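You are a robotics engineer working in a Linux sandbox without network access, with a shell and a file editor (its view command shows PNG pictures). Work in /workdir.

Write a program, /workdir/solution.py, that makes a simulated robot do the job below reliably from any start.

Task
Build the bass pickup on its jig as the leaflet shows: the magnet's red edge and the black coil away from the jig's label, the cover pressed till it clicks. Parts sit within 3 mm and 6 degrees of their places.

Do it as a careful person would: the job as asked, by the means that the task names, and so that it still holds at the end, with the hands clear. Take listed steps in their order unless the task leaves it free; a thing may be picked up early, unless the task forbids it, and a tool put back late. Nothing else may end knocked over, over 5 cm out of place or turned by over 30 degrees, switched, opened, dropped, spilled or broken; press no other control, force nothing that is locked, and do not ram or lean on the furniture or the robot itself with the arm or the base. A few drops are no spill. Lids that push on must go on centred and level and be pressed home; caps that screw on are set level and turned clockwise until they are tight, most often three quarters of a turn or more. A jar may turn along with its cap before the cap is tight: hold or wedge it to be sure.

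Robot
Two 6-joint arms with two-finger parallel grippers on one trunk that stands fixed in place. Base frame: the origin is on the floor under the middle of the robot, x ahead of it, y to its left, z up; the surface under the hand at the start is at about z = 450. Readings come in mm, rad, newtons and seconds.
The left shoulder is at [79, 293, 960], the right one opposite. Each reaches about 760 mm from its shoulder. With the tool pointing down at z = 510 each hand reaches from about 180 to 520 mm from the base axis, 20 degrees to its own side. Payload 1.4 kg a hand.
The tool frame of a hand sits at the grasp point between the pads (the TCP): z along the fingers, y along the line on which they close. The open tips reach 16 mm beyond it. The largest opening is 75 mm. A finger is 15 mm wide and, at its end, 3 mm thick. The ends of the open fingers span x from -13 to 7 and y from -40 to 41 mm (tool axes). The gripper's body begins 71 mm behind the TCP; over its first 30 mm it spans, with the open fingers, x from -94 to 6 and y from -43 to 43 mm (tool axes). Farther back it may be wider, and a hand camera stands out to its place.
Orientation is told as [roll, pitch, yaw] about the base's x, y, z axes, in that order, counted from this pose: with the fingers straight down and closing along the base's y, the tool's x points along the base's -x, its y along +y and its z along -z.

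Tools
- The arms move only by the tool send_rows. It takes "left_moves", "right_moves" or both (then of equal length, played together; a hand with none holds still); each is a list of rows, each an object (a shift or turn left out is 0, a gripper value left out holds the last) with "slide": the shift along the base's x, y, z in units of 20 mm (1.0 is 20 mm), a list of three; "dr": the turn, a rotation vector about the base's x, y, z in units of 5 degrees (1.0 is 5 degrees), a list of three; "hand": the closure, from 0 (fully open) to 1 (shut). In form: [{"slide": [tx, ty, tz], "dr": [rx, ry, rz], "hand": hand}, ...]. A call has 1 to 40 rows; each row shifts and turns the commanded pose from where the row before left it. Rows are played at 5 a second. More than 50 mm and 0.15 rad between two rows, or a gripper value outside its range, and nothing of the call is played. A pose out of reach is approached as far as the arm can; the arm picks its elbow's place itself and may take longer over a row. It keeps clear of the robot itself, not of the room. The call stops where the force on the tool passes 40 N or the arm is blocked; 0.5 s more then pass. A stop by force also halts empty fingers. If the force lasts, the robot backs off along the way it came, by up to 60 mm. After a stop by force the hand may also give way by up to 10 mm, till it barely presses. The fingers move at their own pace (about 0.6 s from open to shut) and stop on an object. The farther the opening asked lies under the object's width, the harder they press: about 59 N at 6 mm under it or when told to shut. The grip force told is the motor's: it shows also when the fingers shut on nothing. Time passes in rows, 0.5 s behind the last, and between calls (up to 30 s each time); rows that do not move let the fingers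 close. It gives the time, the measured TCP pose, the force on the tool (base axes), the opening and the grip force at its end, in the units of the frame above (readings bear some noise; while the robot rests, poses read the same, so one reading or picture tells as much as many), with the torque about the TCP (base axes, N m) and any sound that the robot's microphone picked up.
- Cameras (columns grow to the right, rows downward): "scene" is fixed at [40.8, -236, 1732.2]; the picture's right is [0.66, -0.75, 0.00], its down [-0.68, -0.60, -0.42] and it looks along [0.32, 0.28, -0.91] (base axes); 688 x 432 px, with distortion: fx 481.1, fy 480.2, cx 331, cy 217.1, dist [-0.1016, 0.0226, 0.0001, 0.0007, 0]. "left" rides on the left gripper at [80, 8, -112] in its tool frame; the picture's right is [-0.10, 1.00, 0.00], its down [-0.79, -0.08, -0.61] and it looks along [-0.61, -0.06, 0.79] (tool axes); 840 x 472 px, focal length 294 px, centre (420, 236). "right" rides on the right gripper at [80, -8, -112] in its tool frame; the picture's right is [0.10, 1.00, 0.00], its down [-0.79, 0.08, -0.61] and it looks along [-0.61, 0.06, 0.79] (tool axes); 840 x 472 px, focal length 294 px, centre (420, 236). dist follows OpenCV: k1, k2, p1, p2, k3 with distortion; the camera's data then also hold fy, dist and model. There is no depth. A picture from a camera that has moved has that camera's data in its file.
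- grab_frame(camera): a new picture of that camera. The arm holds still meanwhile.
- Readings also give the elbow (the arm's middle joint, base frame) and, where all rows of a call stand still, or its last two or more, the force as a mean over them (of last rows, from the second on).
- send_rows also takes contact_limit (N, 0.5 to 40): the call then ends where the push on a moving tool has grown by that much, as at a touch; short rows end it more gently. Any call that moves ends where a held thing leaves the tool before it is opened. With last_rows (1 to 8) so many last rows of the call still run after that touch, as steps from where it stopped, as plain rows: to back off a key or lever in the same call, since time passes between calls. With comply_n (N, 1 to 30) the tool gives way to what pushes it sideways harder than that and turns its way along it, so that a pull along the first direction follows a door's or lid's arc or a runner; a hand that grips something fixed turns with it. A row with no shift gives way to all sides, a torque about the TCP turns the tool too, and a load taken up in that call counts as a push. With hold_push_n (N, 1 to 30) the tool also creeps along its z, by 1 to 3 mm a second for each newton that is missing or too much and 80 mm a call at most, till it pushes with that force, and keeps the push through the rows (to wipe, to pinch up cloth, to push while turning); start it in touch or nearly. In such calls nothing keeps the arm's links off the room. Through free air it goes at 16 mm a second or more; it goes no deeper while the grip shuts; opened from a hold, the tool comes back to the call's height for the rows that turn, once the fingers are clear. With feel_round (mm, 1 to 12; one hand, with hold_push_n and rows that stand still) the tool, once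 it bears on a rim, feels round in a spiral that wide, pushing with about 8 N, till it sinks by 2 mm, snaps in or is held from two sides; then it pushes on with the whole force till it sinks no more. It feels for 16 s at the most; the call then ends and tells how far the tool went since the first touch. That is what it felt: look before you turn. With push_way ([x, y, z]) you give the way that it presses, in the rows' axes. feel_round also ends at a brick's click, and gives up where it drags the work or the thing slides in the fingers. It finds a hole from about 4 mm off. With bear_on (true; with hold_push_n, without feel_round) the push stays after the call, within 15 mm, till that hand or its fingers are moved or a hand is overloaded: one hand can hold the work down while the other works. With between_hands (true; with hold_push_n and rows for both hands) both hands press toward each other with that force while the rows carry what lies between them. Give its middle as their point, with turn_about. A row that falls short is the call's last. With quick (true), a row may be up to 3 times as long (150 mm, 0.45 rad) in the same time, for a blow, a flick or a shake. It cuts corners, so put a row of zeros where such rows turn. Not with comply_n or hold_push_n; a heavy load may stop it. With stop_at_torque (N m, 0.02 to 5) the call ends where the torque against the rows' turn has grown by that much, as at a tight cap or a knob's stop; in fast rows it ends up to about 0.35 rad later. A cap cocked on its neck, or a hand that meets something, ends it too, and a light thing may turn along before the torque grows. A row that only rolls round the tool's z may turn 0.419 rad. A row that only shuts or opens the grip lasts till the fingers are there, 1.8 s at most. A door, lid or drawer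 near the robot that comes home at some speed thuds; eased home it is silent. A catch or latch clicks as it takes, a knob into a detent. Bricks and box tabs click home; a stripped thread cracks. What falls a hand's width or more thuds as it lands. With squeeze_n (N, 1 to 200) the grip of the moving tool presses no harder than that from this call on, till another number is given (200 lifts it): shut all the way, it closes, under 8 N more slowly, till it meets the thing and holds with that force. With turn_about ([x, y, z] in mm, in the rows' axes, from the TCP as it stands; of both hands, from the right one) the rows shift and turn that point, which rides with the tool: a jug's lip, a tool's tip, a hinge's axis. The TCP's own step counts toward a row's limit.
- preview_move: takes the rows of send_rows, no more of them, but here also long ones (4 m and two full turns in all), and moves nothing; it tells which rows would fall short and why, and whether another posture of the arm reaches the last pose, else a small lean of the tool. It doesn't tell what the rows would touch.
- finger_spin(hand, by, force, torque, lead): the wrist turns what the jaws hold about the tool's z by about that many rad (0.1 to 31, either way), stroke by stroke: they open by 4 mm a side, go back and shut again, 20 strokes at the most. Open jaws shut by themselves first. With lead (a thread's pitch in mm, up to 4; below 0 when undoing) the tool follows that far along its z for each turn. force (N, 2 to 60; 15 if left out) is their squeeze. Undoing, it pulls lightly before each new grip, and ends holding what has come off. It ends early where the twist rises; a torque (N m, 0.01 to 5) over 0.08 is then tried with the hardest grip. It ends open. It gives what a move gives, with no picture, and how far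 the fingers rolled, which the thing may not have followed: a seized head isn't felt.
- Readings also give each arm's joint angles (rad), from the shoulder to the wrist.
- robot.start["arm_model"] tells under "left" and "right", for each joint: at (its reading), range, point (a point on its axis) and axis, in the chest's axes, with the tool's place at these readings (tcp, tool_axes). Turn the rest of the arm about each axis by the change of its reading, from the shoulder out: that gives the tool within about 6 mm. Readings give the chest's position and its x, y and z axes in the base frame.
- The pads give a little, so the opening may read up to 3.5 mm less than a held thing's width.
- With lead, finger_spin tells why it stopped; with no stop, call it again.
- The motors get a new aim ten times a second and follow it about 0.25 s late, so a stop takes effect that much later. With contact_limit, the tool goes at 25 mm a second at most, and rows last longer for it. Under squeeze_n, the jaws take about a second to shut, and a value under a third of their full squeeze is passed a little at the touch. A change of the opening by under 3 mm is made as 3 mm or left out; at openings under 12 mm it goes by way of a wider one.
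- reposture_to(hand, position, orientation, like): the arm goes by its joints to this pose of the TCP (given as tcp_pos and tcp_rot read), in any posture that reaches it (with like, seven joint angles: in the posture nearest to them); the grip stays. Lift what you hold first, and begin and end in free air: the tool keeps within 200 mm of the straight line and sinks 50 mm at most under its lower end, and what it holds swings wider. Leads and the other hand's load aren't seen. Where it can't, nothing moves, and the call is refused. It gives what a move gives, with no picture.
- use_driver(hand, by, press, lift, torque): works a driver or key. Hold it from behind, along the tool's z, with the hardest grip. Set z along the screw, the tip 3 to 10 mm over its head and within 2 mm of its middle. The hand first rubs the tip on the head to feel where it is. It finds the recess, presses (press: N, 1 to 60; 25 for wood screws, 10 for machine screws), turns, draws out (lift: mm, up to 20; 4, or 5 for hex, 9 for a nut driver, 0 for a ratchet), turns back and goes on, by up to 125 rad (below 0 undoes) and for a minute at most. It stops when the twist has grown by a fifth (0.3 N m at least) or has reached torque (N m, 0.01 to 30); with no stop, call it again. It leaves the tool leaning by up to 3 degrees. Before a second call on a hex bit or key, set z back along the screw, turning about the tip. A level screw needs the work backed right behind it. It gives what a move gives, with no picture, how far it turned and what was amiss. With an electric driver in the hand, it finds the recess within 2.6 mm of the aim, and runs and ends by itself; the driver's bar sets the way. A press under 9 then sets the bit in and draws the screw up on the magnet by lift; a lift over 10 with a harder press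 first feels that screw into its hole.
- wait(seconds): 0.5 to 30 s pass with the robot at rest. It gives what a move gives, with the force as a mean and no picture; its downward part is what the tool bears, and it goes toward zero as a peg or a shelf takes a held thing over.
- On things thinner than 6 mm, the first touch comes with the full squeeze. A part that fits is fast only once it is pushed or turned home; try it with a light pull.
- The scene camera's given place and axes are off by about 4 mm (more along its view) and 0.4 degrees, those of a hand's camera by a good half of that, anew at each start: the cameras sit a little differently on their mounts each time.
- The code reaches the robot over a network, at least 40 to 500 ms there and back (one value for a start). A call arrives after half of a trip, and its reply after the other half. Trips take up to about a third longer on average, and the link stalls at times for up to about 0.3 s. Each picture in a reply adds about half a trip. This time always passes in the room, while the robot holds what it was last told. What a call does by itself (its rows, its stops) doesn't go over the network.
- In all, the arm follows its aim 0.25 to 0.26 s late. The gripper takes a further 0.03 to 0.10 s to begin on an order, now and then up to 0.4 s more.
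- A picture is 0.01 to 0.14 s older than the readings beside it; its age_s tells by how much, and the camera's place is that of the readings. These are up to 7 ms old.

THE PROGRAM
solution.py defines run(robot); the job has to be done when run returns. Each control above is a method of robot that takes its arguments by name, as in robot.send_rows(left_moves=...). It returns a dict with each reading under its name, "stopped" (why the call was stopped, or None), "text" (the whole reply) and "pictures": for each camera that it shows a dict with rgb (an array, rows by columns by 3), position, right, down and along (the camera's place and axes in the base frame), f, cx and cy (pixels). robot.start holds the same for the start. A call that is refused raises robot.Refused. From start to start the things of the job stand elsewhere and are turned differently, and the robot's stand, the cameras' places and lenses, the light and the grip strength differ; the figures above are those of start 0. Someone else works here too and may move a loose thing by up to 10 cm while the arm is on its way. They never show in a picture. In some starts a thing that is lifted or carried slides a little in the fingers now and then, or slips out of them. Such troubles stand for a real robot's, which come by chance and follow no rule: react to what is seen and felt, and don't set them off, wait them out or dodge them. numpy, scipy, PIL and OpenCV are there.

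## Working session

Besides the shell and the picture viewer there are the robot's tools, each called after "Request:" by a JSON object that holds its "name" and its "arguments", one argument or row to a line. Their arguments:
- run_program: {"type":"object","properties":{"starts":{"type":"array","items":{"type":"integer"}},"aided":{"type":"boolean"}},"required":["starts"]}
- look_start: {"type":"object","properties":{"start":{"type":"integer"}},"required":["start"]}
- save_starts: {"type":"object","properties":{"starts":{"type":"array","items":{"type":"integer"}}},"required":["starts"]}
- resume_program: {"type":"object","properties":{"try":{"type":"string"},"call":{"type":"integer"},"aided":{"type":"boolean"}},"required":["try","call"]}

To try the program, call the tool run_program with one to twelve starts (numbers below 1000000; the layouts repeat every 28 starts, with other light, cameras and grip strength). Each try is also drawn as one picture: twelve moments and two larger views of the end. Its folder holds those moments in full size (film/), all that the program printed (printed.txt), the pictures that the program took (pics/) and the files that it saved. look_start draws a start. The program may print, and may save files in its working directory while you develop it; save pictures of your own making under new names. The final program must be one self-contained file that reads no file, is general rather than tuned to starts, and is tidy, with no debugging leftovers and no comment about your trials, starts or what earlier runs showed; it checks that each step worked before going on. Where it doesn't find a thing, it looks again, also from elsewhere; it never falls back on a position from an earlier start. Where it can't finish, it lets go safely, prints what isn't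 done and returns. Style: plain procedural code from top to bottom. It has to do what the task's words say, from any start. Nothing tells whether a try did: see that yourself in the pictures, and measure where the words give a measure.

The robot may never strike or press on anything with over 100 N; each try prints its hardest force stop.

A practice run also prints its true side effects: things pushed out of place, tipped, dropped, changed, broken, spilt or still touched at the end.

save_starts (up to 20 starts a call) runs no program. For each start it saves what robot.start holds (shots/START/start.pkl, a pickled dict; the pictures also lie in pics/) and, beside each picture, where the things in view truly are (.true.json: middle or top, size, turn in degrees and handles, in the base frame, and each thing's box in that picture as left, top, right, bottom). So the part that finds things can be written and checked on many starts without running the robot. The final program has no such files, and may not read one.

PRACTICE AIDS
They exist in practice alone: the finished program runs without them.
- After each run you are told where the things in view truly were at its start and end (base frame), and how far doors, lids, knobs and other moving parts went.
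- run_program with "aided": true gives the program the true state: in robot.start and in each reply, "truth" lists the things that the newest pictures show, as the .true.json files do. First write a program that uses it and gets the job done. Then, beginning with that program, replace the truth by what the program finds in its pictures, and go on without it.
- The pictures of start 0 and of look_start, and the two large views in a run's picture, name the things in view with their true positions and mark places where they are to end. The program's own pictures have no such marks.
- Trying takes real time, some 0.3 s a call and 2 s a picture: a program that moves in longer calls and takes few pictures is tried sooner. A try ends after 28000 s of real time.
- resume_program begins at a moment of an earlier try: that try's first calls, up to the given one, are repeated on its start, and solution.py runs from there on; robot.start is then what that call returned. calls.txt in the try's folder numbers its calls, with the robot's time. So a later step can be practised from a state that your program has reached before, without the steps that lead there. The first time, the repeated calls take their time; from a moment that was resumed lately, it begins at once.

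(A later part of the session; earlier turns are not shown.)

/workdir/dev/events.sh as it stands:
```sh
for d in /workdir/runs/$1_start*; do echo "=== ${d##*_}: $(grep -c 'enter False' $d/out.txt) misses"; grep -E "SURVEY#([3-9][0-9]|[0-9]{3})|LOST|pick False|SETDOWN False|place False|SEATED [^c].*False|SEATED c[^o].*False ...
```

Request:
{"name": "run_program", "arguments": {
  "starts": [1,3,4,7,9,10,12,15,19,22,24,26]
}}

```text
start 1: the program ran to its end; ended at 1519 s after 645 calls; force stops 0; side effects: none; picture: runs/038_start1/film.png
truly, at the start (base frame, mm): base plate middle [364.0, 235.0, 749.0], turned 171.0 degrees; bar magnet middle [524.0, -215.0, 744.0], turned -86.0 degrees; black coil middle [357.0, -118.0, 746.0], turned -69.0 degrees; cream coil middle [589.0, -257.0, 746.0], turned -133.0 degrees; pole piece middle [585.0, -75.0, 752.0], turned 163.0 degrees; pole piece middle [332.0, 133.0, 752.0], turned -44.0 degrees; pole piece middle [328.0, 36.0, 752.0], turned 87.0 degrees; pole piece middle [424.0, -154.0, 752.0], turned 101.0 degrees; pole piece middle [330.0, -1.0, 752.0], turned 24.0 degrees; pole piece middle [239.0, -178.0, 752.0], turned -137.0 degrees; pole piece middle [540.0, -64.0, 752.0], turned 72.0 degrees; pole piece middle [545.0, 117.0, 745.0], turned 90.0 degrees; mounting ring middle [556.0, 17.0, 745.0], turned -2.0 degrees; pickup cover middle [283.0, -98.0, 751.0], turned -86.0 degrees; pointer knob middle [362.0, 327.0, 749.0], turned -70.0 degrees; pointer knob middle [428.0, 327.0, 749.0], turned -125.0 degrees
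truly, at the end (base frame, mm): black coil middle [434.0, -36.0, 772.0], turned 90.0 degrees; cream coil middle [411.0, -35.0, 772.0], turned -90.0 degrees; pole piece middle [585.0, -75.0, 752.0], turned 163.0 degrees; pole piece middle [332.0, 133.0, 752.0], turned -44.0 degrees; pole piece middle [328.0, 36.0, 752.0], turned 87.0 degrees; pole piece middle [389.0, -152.0, 745.0], turned 152.0 degrees; pole piece middle [410.0, -26.0, 771.0], turned -38.0 degrees; pole piece middle [435.0, -26.0, 771.0], turned -32.0 degrees; pole piece middle [540.0, -64.0, 752.0], turned 72.0 degrees; pole piece middle [545.0, 117.0, 745.0], turned 90.0 degrees; mounting ring middle [423.0, -36.0, 764.0], turned -90.0 degrees; pickup cover middle [423.0, -35.0, 770.0], turned -90.0 degrees; fuse cap middle [333.0, 400.0, 753.0], turned -90.0 degrees; valve shield middle [398.0, 400.0, 769.0], turned -90.0 degrees; pointer knob middle [362.0, 327.0, 749.0], turned -70.0 degrees; valve shield middle [464.0, 400.0, 769.0], turned -90.0 degrees
real 3067 cpu 435 MB 356 seated 8 surveys 4 misses 0 lost 3

start 3: the program ran to its end; ended at 1736 s after 777 calls; force stops 0; side effects: none; picture: runs/038_start3/film.png
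truly, at the start (base frame, mm): base plate middle [564.0, 159.0, 749.0], turned 176.0 degrees; bar magnet middle [535.0, -39.0, 744.0], turned -16.0 degrees; black coil middle [283.0, -98.0, 746.0], turned 79.0 degrees; cream coil middle [509.0, -130.0, 746.0], turned 43.0 degrees; pole piece middle [467.0, 159.0, 752.0], turned -42.0 degrees; pole piece middle [339.0, 77.0, 752.0], turned 28.0 degrees; pole piece middle [606.0, -44.0, 752.0], turned 71.0 degrees; pole piece middle [280.0, 78.0, 752.0], turned 150.0 degrees; pole piece middle [368.0, -66.0, 752.0], turned 86.0 degrees; pole piece middle [446.0, 305.0, 752.0], turned 47.0 degrees; pole piece middle [235.0, 137.0, 752.0], turned 73.0 degrees; pole piece middle [345.0, 132.0, 752.0], turned 170.0 degrees; mounting ring middle [536.0, 64.0, 745.0], turned -95.0 degrees; pickup cover middle [305.0, 1.0, 751.0], turned 0.0 degrees; pointer knob middle [362.0, 427.0, 749.0], turned -70.0 degrees; pointer knob middle [428.0, 427.0, 749.0], turned -125.0 degrees
truly, at the end (base frame, mm): base plate middle [423.0, 65.0, 765.0], turned 90.0 degrees; black coil middle [435.0, 66.0, 772.0], turned 90.0 degrees; cream coil middle [411.0, 66.0, 772.0], turned 90.0 degrees; pole piece middle [467.0, 159.0, 752.0], turned -42.0 degrees; pole piece middle [435.0, 76.0, 771.0], turned 134.0 degrees; pole piece middle [523.0, 34.0, 745.0], turned 82.0 degrees; pole piece middle [280.0, 78.0, 752.0], turned 150.0 degrees; pole piece middle [411.0, 75.0, 771.0], turned -76.0 degrees; pole piece middle [446.0, 305.0, 752.0], turned 47.0 degrees; pole piece middle [323.0, 82.0, 745.0], turned -136.0 degrees; pole piece middle [345.0, 132.0, 752.0], turned 170.0 degrees; mounting ring middle [423.0, 65.0, 764.0],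 turned -90.0 degrees; pickup cover middle [423.0, 65.0, 770.0], turned -90.0 degrees; pointer knob middle [428.0, 427.0, 749.0], turned -125.0 degrees; valve shield middle [464.0, 500.0, 769.0], turned -90.0 degrees; pointer knob middle [494.0, 426.0, 749.0], turned -50.0 degrees
real 3393 cpu 407 MB 359 seated 8 surveys 5 misses 0 lost 3

start 4: the program ran to its end; ended at 1402 s after 686 calls; force stops 0; side effects: none; picture: runs/038_start4/film.png
truly, at the start (base frame, mm): base plate middle [295.0, 233.0, 754.0], turned 34.0 degrees; bar magnet middle [384.0, -147.0, 744.0], turned 159.0 degrees; black coil middle [568.0, -103.0, 746.0], turned -102.0 degrees; cream coil middle [473.0, -94.0, 746.0], turned -123.0 degrees; pole piece middle [410.0, 346.0, 752.0], turned 93.0 degrees; pole piece middle [345.0, 18.0, 752.0], turned -78.0 degrees; pole piece middle [598.0, 295.0, 752.0], turned 35.0 degrees; pole piece middle [467.0, 298.0, 752.0], turned 145.0 degrees; pole piece middle [297.0, 37.0, 752.0], turned 16.0 degrees; pole piece middle [361.0, -32.0, 752.0], turned 125.0 degrees; pole piece middle [350.0, 151.0, 752.0], turned -12.0 degrees; pole piece middle [459.0, 344.0, 752.0], turned -25.0 degrees; mounting ring middle [537.0, 90.0, 745.0], turned 127.0 degrees; pickup cover middle [246.0, -57.0, 751.0], turned -78.0 degrees; pointer knob middle [362.0, 427.0, 749.0], turned -70.0 degrees; pointer knob middle [428.0, 427.0, 749.0], turned -125.0 degrees
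truly, at the end (base frame, mm): black coil middle [435.0, 65.0, 772.0], turned -90.0 degrees; cream coil middle [411.0, 65.0, 772.0], turned -90.0 degrees; pole piece middle [451.0, 241.0, 764.0], turned 79.0 degrees; pole piece middle [411.0, 75.0, 771.0], turned -72.0 degrees; pole piece middle [598.0, 295.0, 752.0], turned 35.0 degrees; pole piece middle [297.0, 37.0, 752.0], turned 16.0 degrees; pole piece middle [361.0, -32.0, 752.0], turned 125.0 degrees; pole piece middle [344.0, 136.0, 745.0], turned -22.0 degrees; pole piece middle [435.0, 75.0, 771.0], turned 97.0 degrees; mounting ring middle [423.0, 65.0, 764.0], turned 89.0 degrees; pickup cover middle [423.0, 65.0, 770.0], turned -90.0 degrees; amplifier chassis middle [468.0, 725.0, 794.0], turned -90.0 degrees
real 2980 cpu 400 MB 351 seated 8 surveys 4 misses 2 lost 3

start 7: the program ran to its end; ended at 2341 s after 1122 calls; force stops 0; side effects: none; picture: runs/038_start7/film.png
truly, at the start (base frame, mm): base plate middle [367.0, -36.0, 755.0], turned -41.0 degrees; bar magnet middle [312.0, -5.0, 744.0], turned 127.0 degrees; black coil middle [545.0, -158.0, 746.0], turned -120.0 degrees; cream coil middle [630.0, -163.0, 746.0], turned -102.0 degrees; pole piece middle [450.0, 108.0, 752.0], turned 167.0 degrees; pole piece middle [278.0, 107.0, 752.0], turned -8.0 degrees; pole piece middle [528.0, -23.0, 752.0], turned -62.0 degrees; pole piece middle [404.0, 104.0, 752.0], turned -98.0 degrees; pole piece middle [475.0, -146.0, 752.0], turned 163.0 degrees; pole piece middle [353.0, 195.0, 752.0], turned -93.0 degrees; pole piece middle [617.0, -89.0, 752.0], turned 83.0 degrees; pole piece middle [541.0, 108.0, 752.0], turned 59.0 degrees; mounting ring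 middle [590.0, 15.0, 745.0], turned -90.0 degrees; pickup cover middle [356.0, -154.0, 751.0], turned 10.0 degrees; pointer knob middle [412.0, 376.0, 749.0], turned -70.0 degrees; pointer knob middle [478.0, 377.0, 749.0], turned -125.0 degrees
truly, at the end (base frame, mm): black coil middle [485.0, 15.0, 772.0], turned -90.0 degrees; cream coil middle [462.0, 15.0, 772.0], turned -90.0 degrees; pole piece middle [445.0, 76.0, 761.0], turned -84.0 degrees; pole piece middle [485.0, 25.0, 771.0], turned 35.0 degrees; pole piece middle [528.0, -23.0, 752.0], turned -62.0 degrees; pole piece middle [404.0, 104.0, 752.0], turned -98.0 degrees; pole piece middle [475.0, -146.0, 752.0], turned 163.0 degrees; pole piece middle [461.0, 25.0, 771.0], turned 75.0 degrees; pole piece middle [617.0, -89.0, 752.0], turned 83.0 degrees; pole piece middle [541.0, 108.0, 752.0], turned 59.0 degrees; mounting ring middle [473.0, 15.0, 767.0], turned -90.0 degrees; pickup cover middle [473.0, 15.0, 770.0], turned 90.0 degrees; pilot lens middle [323.0, 450.0, 750.0], turned -90.0 degrees; fuse cap middle [383.0, 450.0, 753.0], turned -90.0 degrees; pointer knob middle [478.0, 377.0, 749.0], turned -125.0 degrees; valve shield middle [448.0, 450.0, 769.0], turned -90.0 degrees
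real 3981 cpu 577 MB 357 seated 7 surveys 7 misses 7 lost 3  JOB['setbacks']>3: raise SystemExit('capped')
                                                         ^^^^^^^^^^^^^^^^^^^^^^^^^^
SystemExit: capped

start 9: the program ran to its end; ended at 1682 s after 921 calls; force stops 0; side effects: none; picture: runs/038_start9/film.png
truly, at the start (base frame, mm): base plate middle [352.0, 79.0, 757.0], turned -45.0 degrees; bar magnet middle [371.0, -53.0, 744.0], turned -108.0 degrees; black coil middle [563.0, -220.0, 746.0], turned -123.0 degrees; cream coil middle [464.0, -272.0, 746.0], turned 28.0 degrees; pole piece middle [548.0, -104.0, 752.0], turned 141.0 degrees; pole piece middle [293.0, -67.0, 752.0], turned 143.0 degrees; pole piece middle [381.0, 194.0, 752.0], turned -63.0 degrees; pole piece middle [453.0, 258.0, 752.0], turned -4.0 degrees; pole piece middle [390.0, -185.0, 752.0], turned -163.0 degrees; pole piece middle [482.0, -137.0, 752.0], turned 177.0 degrees; pole piece middle [632.0, -78.0, 752.0], turned -111.0 degrees; pole piece middle [442.0, -156.0, 752.0], turned 43.0 degrees; mounting ring middle [597.0, 23.0, 745.0], turned 122.0 degrees; pickup cover middle [309.0, -225.0, 751.0], turned 100.0 degrees; pointer knob middle [412.0, 326.0, 749.0], turned -70.0 degrees; pointer knob middle [478.0, 327.0, 749.0], turned -125.0 degrees
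truly, at the end (base frame, mm): base plate middle [474.0, -35.0, 765.0], turned 90.0 degrees; black coil middle [485.0, -34.0, 772.0], turned 90.0 degrees; cream coil middle [462.0, -34.0, 772.0], turned 90.0 degrees; pole piece middle [548.0, -104.0, 752.0], turned 141.0 degrees; pole piece middle [485.0, -25.0, 771.0], turned 99.0 degrees; pole piece middle [381.0, 194.0, 752.0], turned -63.0 degrees; pole piece middle [453.0, 258.0, 752.0], turned -4.0 degrees; pole piece middle [461.0, -25.0, 771.0], turned -135.0 degrees; pole piece middle [482.0, -137.0, 752.0], turned 177.0 degrees; pole piece middle [632.0, -78.0, 752.0], turned -111.0 degrees; pole piece middle [442.0, -156.0, 752.0], turned 43.0 degrees; mounting ring middle [473.0, -34.0, 764.0], turned 90.0 degrees; pickup cover middle [474.0, -35.0, 770.0], turned 90.0 degrees; pilot lens middle [323.0, 400.0, 750.0], turned -90.0 degrees; fuse cap middle [383.0, 400.0, 753.0], turned -90.0 degrees; valve shield middle [448.0, 400.0, 769.0], turned -90.0 degrees
real 3366 cpu 379 MB 350 seated 8 surveys 5 misses 3 lost 3

start 10: the program ran to its end; ended at 1364 s after 670 calls; force stops 0; side effects: none; picture: runs/038_start10/film.png
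truly, at the start (base frame, mm): base plate middle [331.0, 112.0, 756.0], turned 32.0 degrees; bar magnet middle [386.0, 53.0, 744.0], turned 53.0 degrees; black coil middle [533.0, -156.0, 746.0], turned 49.0 degrees; cream coil middle [369.0, -52.0, 746.0], turned 175.0 degrees; pole piece middle [351.0, 257.0, 752.0], turned -36.0 degrees; pole piece middle [637.0, 200.0, 752.0], turned 51.0 degrees; pole piece middle [420.0, 321.0, 752.0], turned -23.0 degrees; pole piece middle [672.0, 200.0, 752.0], turned 71.0 degrees; pole piece middle [319.0, 289.0, 752.0], turned -55.0 degrees; pole piece middle [261.0, 19.0, 752.0], turned -60.0 degrees; pole piece middle [604.0, -65.0, 752.0], turned 174.0 degrees; pole piece middle [572.0, -43.0, 752.0], turned -114.0 degrees; mounting ring middle [617.0, 79.0, 745.0], turned 57.0 degrees; pickup cover middle [349.0, -137.0, 751.0], turned -155.0 degrees; pointer knob middle [412.0, 426.0, 749.0], turned -70.0 degrees; pointer knob middle [478.0, 427.0, 749.0], turned -125.0 degrees
truly, at the end (base frame, mm): base plate middle [472.0, 65.0, 765.0], turned -90.0 degrees; bar magnet middle [472.0, 66.0, 762.0], turned -90.0 degrees; black coil middle [484.0, 66.0, 772.0], turned 90.0 degrees; cream coil middle [460.0, 66.0, 772.0], turned 90.0 degrees; pole piece middle [351.0, 257.0, 752.0], turned -36.0 degrees; pole piece middle [588.0, 157.0, 745.0], turned 101.0 degrees; pole piece middle [420.0, 321.0, 752.0], turned -23.0 degrees; pole piece middle [461.0, 75.0, 771.0], turned -18.0 degrees; pole piece middle [484.0, 75.0, 771.0], turned -56.0 degrees; pole piece middle [604.0, -65.0, 752.0], turned 174.0 degrees; pole piece middle [590.0, -38.0, 745.0], turned -71.0 degrees; mounting ring middle [473.0, 65.0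, 764.0], turned 90.0 degrees; pickup cover middle [472.0, 65.0, 770.0], turned -90.0 degrees; pointer knob middle [412.0, 426.0, 749.0], turned -70.0 degrees; pointer knob middle [478.0, 427.0, 749.0], turned -125.0 degrees; pointer knob middle [544.0, 426.0, 749.0], turned -50.0 degrees
real 2653 cpu 367 MB 353 seated 8 surveys 4 misses 0 lost 3

start 12: the program ran to its end; ended at 2034 s after 857 calls; force stops 0; side effects: none; picture: runs/038_start12/film.png
truly, at the start (base frame, mm): base plate middle [357.0, 107.0, 756.0], turned 93.0 degrees; bar magnet middle [531.0, 59.0, 744.0], turned 81.0 degrees; black coil middle [659.0, -157.0, 746.0], turned 103.0 degrees; cream coil middle [492.0, -114.0, 746.0], turned -91.0 degrees; pole piece middle [455.0, 271.0, 752.0], turned -150.0 degrees; pole piece middle [290.0, 96.0, 752.0], turned -130.0 degrees; pole piece middle [496.0, 320.0, 752.0], turned -177.0 degrees; pole piece middle [421.0, 261.0, 756.0], turned 174.0 degrees; pole piece middle [393.0, 15.0, 752.0], turned 154.0 degrees; pole piece middle [570.0, 169.0, 752.0], turned 158.0 degrees; pole piece middle [575.0, 115.0, 752.0], turned -9.0 degrees; pole piece middle [427.0, 320.0, 752.0], turned 176.0 degrees; mounting ring middle [609.0, 1.0, 745.0], turned -91.0 degrees; pickup cover middle [344.0, -82.0, 751.0], turned 91.0 degrees; pointer knob middle [412.0, 427.0, 749.0], turned -70.0 degrees; pointer knob middle [478.0, 428.0, 749.0], turned -125.0 degrees
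truly, at the end (base frame, mm): base plate middle [472.0, 66.0, 765.0], turned 90.0 degrees; black coil middle [484.0, 66.0, 772.0], turned -90.0 degrees; cream coil middle [461.0, 66.0, 772.0], turned -90.0 degrees; pole piece middle [455.0, 271.0, 752.0], turned -150.0 degrees; pole piece middle [484.0, 76.0, 771.0], turned 9.0 degrees; pole piece middle [460.0, 75.0, 771.0], turned 2.0 degrees; pole piece middle [560.0, 30.0, 745.0], turned 169.0 degrees; pole piece middle [570.0, 169.0, 752.0], turned 158.0 degrees; pole piece middle [575.0, 115.0, 752.0], turned -9.0 degrees; pole piece middle [474.0, 280.0, 745.0], turned 59.0 degrees; mounting ring middle [473.0, 65.0, 764.0], turned 90.0 degrees; pickup cover middle [472.0, 66.0, 770.0], turned 90.0 degrees; pilot lens middle [323.0, 500.0, 750.0], turned -90.0 degrees; fuse cap middle [383.0, 500.0, 753.0], turned -90.0 degrees; pointer knob middle [412.0, 427.0, 749.0], turned -70.0 degrees; valve shield middle [448.0, 500.0, 769.0], turned -90.0 degrees
real 3688 cpu 453 MB 355 seated 8 surveys 5 misses 0 lost 3

start 15: the program ran to its end; ended at 1433 s after 622 calls; force stops 0; side effects: none; picture: runs/038_start15/film.png
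truly, at the start (base frame, mm): base plate middle [197.0, 177.0, 754.0], turned -72.0 degrees; bar magnet middle [219.0, -155.0, 744.0], turned 93.0 degrees; black coil middle [523.0, -158.0, 746.0], turned 123.0 degrees; cream coil middle [408.0, -144.0, 746.0], turned 161.0 degrees; pole piece middle [476.0, 286.0, 752.0], turned 67.0 degrees; pole piece middle [293.0, 29.0, 752.0], turned -177.0 degrees; pole piece middle [344.0, -79.0, 752.0], turned 57.0 degrees; pole piece middle [293.0, 297.0, 752.0], turned -42.0 degrees; pole piece middle [374.0, 111.0, 752.0], turned 14.0 degrees; pole piece middle [502.0, -79.0, 752.0], turned -36.0 degrees; pole piece middle [338.0, 112.0, 752.0], turned -174.0 degrees; pole piece middle [426.0, -35.0, 752.0], turned -178.0 degrees; mounting ring middle [496.0, 67.0, 745.0], turned -85.0 degrees; pickup cover middle [232.0, -7.0, 751.0], turned -106.0 degrees; pointer knob middle [312.0, 377.0, 749.0], turned -70.0 degrees; pointer knob middle [378.0, 377.0, 749.0], turned -125.0 degrees
truly, at the end (base frame, mm): base plate middle [373.0, 15.0, 765.0], turned -90.0 degrees; black coil middle [385.0, 15.0, 772.0], turned 90.0 degrees; cream coil middle [361.0, 15.0, 772.0], turned -90.0 degrees; pole piece middle [476.0, 286.0, 752.0], turned 67.0 degrees; pole piece middle [293.0, 29.0, 752.0], turned -177.0 degrees; pole piece middle [361.0, 25.0, 771.0], turned -77.0 degrees; pole piece middle [385.0, 24.0, 771.0], turned -171.0 degrees; pole piece middle [356.0, 115.0, 745.0], turned 72.0 degrees; pole piece middle [502.0, -79.0, 752.0], turned -36.0 degrees; pole piece middle [338.0, 112.0, 752.0], turned -174.0 degrees; pole piece middle [426.0, -35.0, 752.0], turned -178.0 degrees; mounting ring middle [373.0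, 15.0, 764.0], turned -91.0 degrees; pickup cover middle [373.0, 15.0, 770.0], turned -90.0 degrees; valve shield middle [348.0, 450.0, 769.0], turned -90.0 degrees; fuse cap middle [283.0, 450.0, 753.0], turned -90.0 degrees; pointer knob middle [312.0, 377.0, 749.0], turned -70.0 degrees
real 2798 cpu 326 MB 349 seated 8 surveys 4 misses 0 lost 3

start 19: the program ran to its end; ended at 1572 s after 673 calls; force stops 0; side effects: none; picture: runs/038_start19/film.png
truly, at the start (base frame, mm): base plate middle [232.0, 85.0, 757.0], turned 80.0 degrees; bar magnet middle [241.0, -225.0, 744.0], turned 107.0 degrees; black coil middle [336.0, -169.0, 746.0], turned 85.0 degrees; cream coil middle [460.0, -184.0, 746.0], turned -4.0 degrees; pole piece middle [424.0, -15.0, 752.0], turned -100.0 degrees; pole piece middle [293.0, 62.0, 752.0], turned -56.0 degrees; pole piece middle [327.0, 186.0, 752.0], turned -43.0 degrees; pole piece middle [572.0, -75.0, 752.0], turned -80.0 degrees; pole piece middle [395.0, 240.0, 752.0], turned -11.0 degrees; pole piece middle [310.0, -48.0, 752.0], turned 173.0 degrees; pole piece middle [554.0, 106.0, 752.0], turned -28.0 degrees; pole piece middle [383.0, -130.0, 752.0], turned 9.0 degrees; mounting ring middle [500.0, -79.0, 745.0], turned -96.0 degrees; pickup cover middle [222.0, -61.0, 751.0], turned -62.0 degrees; pointer knob middle [312.0, 327.0, 749.0], turned -70.0 degrees; pointer knob middle [378.0, 327.0, 749.0], turned -125.0 degrees
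truly, at the end (base frame, mm): base plate middle [373.0, -35.0, 765.0], turned 90.0 degrees; bar magnet middle [372.0, -35.0, 762.0], turned -90.0 degrees; black coil middle [384.0, -36.0, 772.0], turned 90.0 degrees; cream coil middle [360.0, -36.0, 772.0], turned 90.0 degrees; pole piece middle [424.0, -15.0, 752.0], turned -100.0 degrees; pole piece middle [293.0, 62.0, 752.0], turned -56.0 degrees; pole piece middle [385.0, -26.0, 771.0], turned -44.0 degrees; pole piece middle [572.0, -75.0, 752.0], turned -80.0 degrees; pole piece middle [360.0, -26.0, 771.0], turned -39.0 degrees; pole piece middle [310.0, -48.0, 752.0], turned 173.0 degrees; pole piece middle [554.0, 106.0, 752.0], turned -28.0 degrees; pole piece middle [383.0, -130.0, 752.0], turned 9.0 degrees; mounting ring middle [373.0, -35.0, 764.0], turned -90.0 degrees; pickup cover middle [373.0, -35.0, 770.0], turned 90.0 degrees; valve shield middle [348.0, 400.0, 769.0], turned -90.0 degrees; fuse cap middle [283.0, 400.0, 753.0], turned -90.0 degrees
real 3004 cpu 360 MB 350 seated 8 surveys 5 misses 0 lost 4

start 22: the program ran to its end; ended at 1950 s after 802 calls; force stops 0; side effects: none; picture: runs/038_start22/film.png
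truly, at the start (base frame, mm): base plate middle [325.0, 76.0, 755.0], turned 69.0 degrees; bar magnet middle [319.0, -296.0, 744.0], turned 78.0 degrees; black coil middle [478.0, -258.0, 746.0], turned 67.0 degrees; cream coil middle [306.0, -78.0, 746.0], turned -92.0 degrees; pole piece middle [298.0, -174.0, 752.0], turned 27.0 degrees; pole piece middle [514.0, 154.0, 752.0], turned -51.0 degrees; pole piece middle [656.0, 109.0, 752.0], turned -131.0 degrees; pole piece middle [604.0, 92.0, 752.0], turned 141.0 degrees; pole piece middle [640.0, -107.0, 752.0], turned -103.0 degrees; pole piece middle [412.0, 128.0, 752.0], turned 0.0 degrees; pole piece middle [335.0, -189.0, 752.0], turned 95.0 degrees; pole piece middle [574.0, 178.0, 752.0], turned -135.0 degrees; mounting ring middle [562.0, -89.0, 745.0], turned -95.0 degrees; pickup cover middle [396.0, -107.0, 751.0], turned 93.0 degrees; pointer knob middle [412.0, 276.0, 749.0], turned -70.0 degrees; pointer knob middle [478.0, 277.0, 749.0], turned -125.0 degrees
truly, at the end (base frame, mm): base plate middle [473.0, -85.0, 765.0], turned 90.0 degrees; black coil middle [485.0, -85.0, 772.0], turned 90.0 degrees; cream coil middle [461.0, -84.0, 772.0], turned -90.0 degrees; pole piece middle [298.0, -174.0, 752.0], turned 27.0 degrees; pole piece middle [514.0, 154.0, 752.0], turned -51.0 degrees; pole piece middle [484.0, -75.0, 771.0], turned 92.0 degrees; pole piece middle [604.0, 92.0, 752.0], turned 141.0 degrees; pole piece middle [640.0, -107.0, 752.0], turned -103.0 degrees; pole piece middle [412.0, 128.0, 752.0], turned 0.0 degrees; pole piece middle [335.0, -189.0, 752.0], turned 95.0 degrees; pole piece middle [461.0, -75.0, 771.0], turned -167.0 degrees; mounting ring middle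 [473.0, -85.0, 764.0], turned -90.0 degrees; pickup cover middle [473.0, -85.0, 770.0], turned 90.0 degrees; pilot lens middle [323.0, 350.0, 750.0], turned -90.0 degrees; fuse cap middle [383.0, 350.0, 753.0], turned -90.0 degrees; valve shield middle [448.0, 350.0, 769.0], turned -90.0 degrees
real 3428 cpu 389 MB 352 seated 8 surveys 5 misses 0 lost 3

start 24: the program ran to its end; ended at 1999 s after 866 calls; force stops 0; side effects: none; picture: runs/038_start24/film.png
truly, at the start (base frame, mm): base plate middle [389.0, 327.0, 749.0], turned 165.0 degrees; bar magnet middle [382.0, -105.0, 744.0], turned 88.0 degrees; black coil middle [674.0, -70.0, 746.0], turned 149.0 degrees; cream coil middle [489.0, -118.0, 746.0], turned -116.0 degrees; pole piece middle [408.0, 88.0, 752.0], turned 177.0 degrees; pole piece middle [325.0, 143.0, 752.0], turned 89.0 degrees; pole piece middle [528.0, 290.0, 752.0], turned 81.0 degrees; pole piece middle [509.0, 156.0, 752.0], turned 137.0 degrees; pole piece middle [552.0, 337.0, 752.0], turned -13.0 degrees; pole piece middle [348.0, 76.0, 752.0], turned 69.0 degrees; pole piece middle [678.0, 288.0, 752.0], turned -166.0 degrees; pole piece middle [659.0, 331.0, 752.0], turned -172.0 degrees; mounting ring middle [634.0, 110.0, 745.0], turned -82.0 degrees; pickup cover middle [397.0, -1.0, 751.0], turned -19.0 degrees; pointer knob middle [462.0, 426.0, 749.0], turned -70.0 degrees; pointer knob middle [528.0, 427.0, 749.0], turned -125.0 degrees
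truly, at the end (base frame, mm): base plate middle [524.0, 64.0, 765.0], turned 90.0 degrees; bar magnet middle [524.0, 64.0, 762.0], turned -91.0 degrees; black coil middle [536.0, 64.0, 772.0], turned -90.0 degrees; cream coil middle [512.0, 64.0, 772.0], turned -90.0 degrees; pole piece middle [536.0, 74.0, 771.0], turned -17.0 degrees; pole piece middle [512.0, 74.0, 771.0], turned -105.0 degrees; pole piece middle [528.0, 290.0, 752.0], turned 81.0 degrees; pole piece middle [509.0, 156.0, 752.0], turned 137.0 degrees; pole piece middle [552.0, 337.0, 752.0], turned -13.0 degrees; pole piece middle [357.0, 75.0, 745.0], turned 171.0 degrees; pole piece middle [678.0, 288.0, 752.0], turned -166.0 degrees; pole piece middle [659.0, 331.0, 752.0], turned -172.0 degrees; mounting ring middle [524.0, 64.0, 764.0], turned -90.0 degrees; pickup cover middle [524.0, 64.0, 770.0], turned -90.0 degrees; pilot lens middle [373.0, 500.0, 750.0], turned -90.0 degrees; fuse cap middle [433.0, 500.0, 753.0], turned -90.0 degrees
real 3599 cpu 456 MB 354 seated 8 surveys 5 misses 1 lost 4

start 26: the program ran to its end; ended at 1500 s after 719 calls; force stops 0; side effects: none; picture: runs/038_start26/film.png
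truly, at the start (base frame, mm): base plate middle [530.0, 300.0, 749.0], turned 8.0 degrees; bar magnet middle [318.0, -202.0, 744.0], turned 33.0 degrees; black coil middle [627.0, -181.0, 746.0], turned -36.0 degrees; cream coil middle [494.0, -155.0, 746.0], turned -97.0 degrees; pole piece middle [446.0, -154.0, 752.0], turned 109.0 degrees; pole piece middle [490.0, 241.0, 752.0], turned -72.0 degrees; pole piece middle [421.0, 21.0, 752.0], turned -120.0 degrees; pole piece middle [643.0, -46.0, 752.0], turned 53.0 degrees; pole piece middle [371.0, 41.0, 752.0], turned -140.0 degrees; pole piece middle [610.0, 181.0, 752.0], turned 171.0 degrees; pole piece middle [627.0, 156.0, 752.0], turned 1.0 degrees; pole piece middle [553.0, -186.0, 752.0], turned -14.0 degrees; mounting ring middle [576.0, 34.0, 745.0], turned -88.0 degrees; pickup cover middle [325.0, -96.0, 751.0], turned -154.0 degrees; pointer knob middle [412.0, 376.0, 749.0], turned -70.0 degrees; pilot lens middle [323.0, 450.0, 750.0], turned -90.0 degrees
truly, at the end (base frame, mm): black coil middle [486.0, 14.0, 772.0], turned 90.0 degrees; cream coil middle [462.0, 14.0, 772.0], turned -90.0 degrees; pole piece middle [446.0, -154.0, 752.0], turned 109.0 degrees; pole piece middle [490.0, 241.0, 752.0], turned -72.0 degrees; pole piece middle [462.0, 23.0, 771.0], turned 106.0 degrees; pole piece middle [399.0, 188.0, 745.0], turned 57.0 degrees; pole piece middle [374.0, 55.0, 745.0], turned 174.0 degrees; pole piece middle [610.0, 181.0, 752.0], turned 171.0 degrees; pole piece middle [627.0, 156.0, 752.0], turned 1.0 degrees; pole piece middle [486.0, 23.0, 771.0], turned 150.0 degrees; mounting ring middle [473.0, 15.0, 764.0], turned -90.0 degrees; pickup cover middle [474.0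, 14.0, 770.0], turned 90.0 degrees; pilot lens middle [323.0, 450.0, 750.0], turned -90.0 degrees; fuse cap middle [383.0, 450.0, 753.0], turned -90.0 degrees; valve shield middle [448.0, 450.0, 769.0], turned -90.0 degrees; pointer knob middle [412.0, 376.0, 749.0], turned -70.0 degrees
real 3057 cpu 450 MB 356 seated 8 surveys 4 misses 1 lost 3
```

```bash
cd /workdir; for d in runs/038_start*; do echo "=== ${d##*_}: $(grep -c 'enter False' $d/out.txt) misses"; grep -E "SURVEY#([3-9][0-9]|[0-9]{3})|DROPPED|LOST|pick False|SETDOWN False|SEATED [^c].*False|SEATED c[^o].*False|at place|PLAN.*(EDGE|none|FALLEN)|RECOVER|press False|  red flipped" $d/out.txt | sed 's/pole [0-9]:0.[345][0-9] //g; s/pole [0-9]://g; s/True//; s/rest:[0-9.]* //' | cut -c1-130; done
```

```text
=== start1: 0 misses
  210 DROPPED plate 2 22
  218  LOST plate 0.00 [401.46 181.38 797.67] 4
  363 SURVEY#59  cover:0.77 ring:0.78 cream c:0.62 black c:0.75 magnet:0.80 plate:0.66 0.29^
  800 DROPPED pole 2 10 38
  809  LOST pole 2 0.00 [ 388.31 -121.08  796.11] 3
  956 SURVEY#143  cover:0.77 ring:0.74 0.31^ 0.31^
 1083 DROPPED cover 6 15
 1092  LOST cover 0.00 [393.95 -39.66 799.34] 5
 1237 SURVEY#187  ring:0.75 cover:0.78^ 0.32^ 0.29^
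=== start10: 0 misses
  371 DROPPED black coil 5 14
  377  LOST black coil 0.00 [494.82   9.75 793.95] 5
  505 SURVEY#90  cover:0.80 ring:0.82 black c:0.76 0.35^
  622 DROPPED pole 1 9 15
  628  LOST pole 1 0.00 [477.    66.42 796.99] 5
  751 SURVEY#133  cover:0.81 ring:0.83 0.35^
  858 DROPPED pole 2 4 17
  864  LOST pole 2 0.00 [556.79 107.63 794.74] 5
  986 SURVEY#175  cover:0.79 ring:0.81 0.36^ 0.35^
=== start12: 0 misses
  340 DROPPED magnet 9 18
  349  LOST magnet 0.00 [470.53 100.26 797.27] 5
  487 SURVEY#79  cover:0.75 ring:0.83 cream c:0.66 black c:0.68 magnet:0.84 0.43
  819 DROPPED pole 1 34 38
  832  LOST pole 1 0.00 [489.07  63.3  796.87] 5
  973 SURVEY#147  cover:0.76 ring:0.81 0.44
 1089 DROPPED pole 2 3 15
 1096  LOST pole 2 0.00 [474.6  194.46 796.21] 5
 1234 SURVEY#187  cover:0.79 ring:0.81 0.33^ 0.26^
 1829 SURVEY#264  ring:0.84 0.35^ 0.23^
=== start15: 0 misses
  277 DROPPED magnet 14 40
  286  LOST magnet 0.00 [306.94 -72.49 819.02] 5
  426 SURVEY#68  cover:0.77 ring:0.80 cream c:0.66 black c:0.72 magnet:0.81 0.42
  544 DROPPED cream coil 22 27
  556  LOST cream coil 0.00 [362.82  22.91 795.28] 5
  697 SURVEY#110  cover:0.76 ring:0.77 black c:0.72 cream c:0.70^ 0.41
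  871 DROPPED pole 1 2 15
  878  LOST pole 1 0.00 [383.71  87.3  795.97] 2
 1016 SURVEY#158  cover:0.77 ring:0.77 0.46^
=== start19: 0 misses
  203 DROPPED plate 7 13
  210  LOST plate 0.00 [387.09 -32.87 793.82] 5
  349 SURVEY#59  cover:0.72 ring:0.75 cream c:0.63 black c:0.73 magnet:0.80 plate:0.79^ 0.44
  531 DROPPED cream coil 5 24
  539  LOST cream coil 0.00 [ 437.66 -123.55  794.36] 4
  678 SURVEY#110  cover:0.69 ring:0.79 black c:0.72 cream c:0.60 0.45
  732  LOST cream coil 0.00 [ 456.46 -149.02  770.  ] 2
  732  pick False open 0.00 off 
  874 SURVEY#142  cover:0.70 ring:0.82 black c:0.75 cream c:0.64 0.45
 1311 DROPPED ring 1 13
 1318  LOST ring 0.00 [466.48 -49.58 791.82] 3
 1458 SURVEY#231  ring:0.84 0.44
=== start22: 0 misses
  294 DROPPED magnet 18 38
  305  LOST magnet 0.00 [ 416.63 -209.79  808.28] 5
  457 SURVEY#69  cover:0.72 ring:0.77 cream c:0.64 black c:0.67 magnet:0.77 0.46
  646 DROPPED black coil 2 12
  654  LOST black coil 0.00 [ 490.75 -173.01  796.24] 5
  808 SURVEY#120  cover:0.72 ring:0.79 black c:0.71 0.45
 1219  pick False open 62.70 off 
 1374 SURVEY#195  cover:0.73 ring:0.79 0.46
 1469 DROPPED cover 3 12
 1477  LOST cover 0.00 [ 452.   -107.35  795.21] 3
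 1630 SURVEY#230  ring:0.79 cover:0.71 0.47
=== start24: 1 misses
  656 DROPPED pole 2 31 40
  669  LOST pole 2 0.00 [495.69  94.58 797.38] 5
  815 SURVEY#123  cover:0.81 ring:0.78 0.37^
  952 DROPPED cover 7 21
  962  LOST cover 0.00 [462.73  44.15 798.96] 4
 1106 SURVEY#166  ring:0.79 cover:0.77^ 0.41^
 1317 DROPPED ring 4 15
 1324  LOST ring 0.00 [565.82  92.62 793.02] 3
 1468 SURVEY#215  ring:0.84^ 0.37^
 1539  LOST ring 0.00 [595.13 118.43 784.73] 2
 1539  pick False open 0.00 off 
 1686 SURVEY#247  ring:0.85^ 0.38^
=== start26: 1 misses
  322 DROPPED magnet 8 19
  329  LOST magnet 0.00 [429.72  11.91 797.93] 5
  457 SURVEY#77  cover:0.75 ring:0.78 cream c:0.65 black c:0.67 magnet:0.83 0.23^
  586 DROPPED cream coil 8 12
  594  LOST cream coil 0.00 [460.99  17.09 798.4 ] 5
  725 SURVEY#120  cover:0.71 ring:0.77 black c:0.66 cream c:0.62^ 0.29^
 1072 DROPPED pole 2 5 18
 1079  LOST pole 2 0.00 [421.84 140.1  804.03] 5
 1208 SURVEY#195  cover:0.74 ring:0.77 0.38^ 0.26^
=== start3: 0 misses
  328  pick False open 41.00 off 
  469 SURVEY#78  cover:0.76 ring:0.80 cream c:0.72 black c:0.77 0.43
  684 DROPPED pole 1 6 13
  690  LOST pole 1 0.00 [424.71  80.33 791.25] 5
  828 SURVEY#135  cover:0.77 ring:0.78 0.29^
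  955 DROPPED pole 2 24 29
  967  LOST pole 2 0.00 [400.51  77.39 797.21] 5
 1102 SURVEY#178  cover:0.79 ring:0.77 0.38^ 0.33^
 1354 DROPPED ring 7 14
 1361  LOST ring 0.00 [413.65  71.82 792.85] 5
 1497 SURVEY#235  ring:0.79^ 0.35^ 0.33^
=== start4: 2 misses
  193 DROPPED plate 14 30
  202  LOST plate 0.00 [388.14 143.39 801.38] 5
  332 SURVEY#59  cover:0.75 ring:0.88 cream c:0.69 black c:0.73 magnet:0.84 plate:0.78^ 0.60 0.28^
  526 DROPPED cream coil 4 13
  532  LOST cream coil 0.00 [426.84  22.65 796.07] 5
  664 SURVEY#112  cover:0.73 ring:0.87 black c:0.71 cream c:0.66 0.36^
  892 DROPPED pole 1 6 15
  899  LOST pole 1 0.00 [441.71 125.43 796.96] 5
 1027 SURVEY#171  cover:0.75 ring:0.85 0.35^
=== start7: 7 misses
  639  pick False open 40.60 off 
  776 SURVEY#118  cover:0.81 ring:0.82 black c:0.73 0.60 0.47
  928 DROPPED pole 1 29 38
  941  LOST pole 1 0.00 [474.67  35.73 797.28] 4
 1074 SURVEY#167  cover:0.83 ring:0.81 0.43
 1257 DROPPED cover 13 22
 1266  LOST cover 0.00 [468.03   7.48 800.48] 5
 1402 SURVEY#221  ring:0.83 cover:0.76^ 0.41^
 1557  pick False open 26.80 off 
 1694 SURVEY#263  ring:0.81 0.41^
 1769 DROPPED ring 3 17
 1777  LOST ring 0.00 [554.46  20.64 798.27] 2
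 1910 SURVEY#298  ring:0.78 0.39^
 2036  SEATED ring False [ 0.2 -0.2  4.7  1.8 -3.8 -0.1]
 2072   press False [-1.74  1.48 -2.93] (473,84) yaw-73 lean11 4N:-0.6 7N:-3.5 10N:-4.2 3N:-2.9
 2077  SEATED ring False [ 0.9  0.1  2.7  5.1 -2.3  0.5]
 2114   press False [-5.48  3.54 -7.73] (444,24) yaw-87 lean14 4N:-0.4 8N:-9.6 9N:-9.7 1N:-7.8
 2120  SEATED ring False [ 0.4 -0.2  3.9  2.1 -2.7  0.3]
 2162   press False [ 0.56  0.36 -0.45] (470,84) yaw-87 lean12 4N:-0.4 9N:-1.4 12N:-2.0 3N:-0.5
 2168  SEATED ring False [ 0.7  0.2  3.5  5.6 -1.8  0.1]
 2302  at place (np.float64(0.76), array([ 0.2,  0.5,  3.3,  5.9, -1.6, -0.2])) 0.83 [-0.1 -0.2  2.6 -5.6  1.7  0.1]
 2302 SURVEY#352  ring:0.83 0.45
 2302  SEATED ring False [-0.1 -0.5  3.  -5.6  1.6  0. ]
 2302 PLAN ring  none
=== start9: 3 misses
  232 DROPPED magnet 1 13
  237  LOST magnet 0.00 [414.05 -41.62 795.67] 3
  362 SURVEY#70  cover:0.78 ring:0.85 cream c:0.61 black c:0.75 magnet:0.84 0.42
  527 DROPPED black coil 2 13
  532  LOST black coil 0.00 [ 534.29 -118.19  792.47] 5
  656 SURVEY#125  cover:0.75 ring:0.83 black c:0.77 0.42
  656 PLAN black coil EDGE right 5.90 (554,-231) yaw61 lean15 tip [-20.   0.  13.] skew 0.00 open 30
  859 SURVEY#158  cover:0.75 ring:0.82 black c:0.75 0.38
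 1231 DROPPED ring 5 13
 1236  LOST ring 0.00 [491.36 -24.6  790.9 ] 5
 1359 SURVEY#244  ring:0.78 0.43
```

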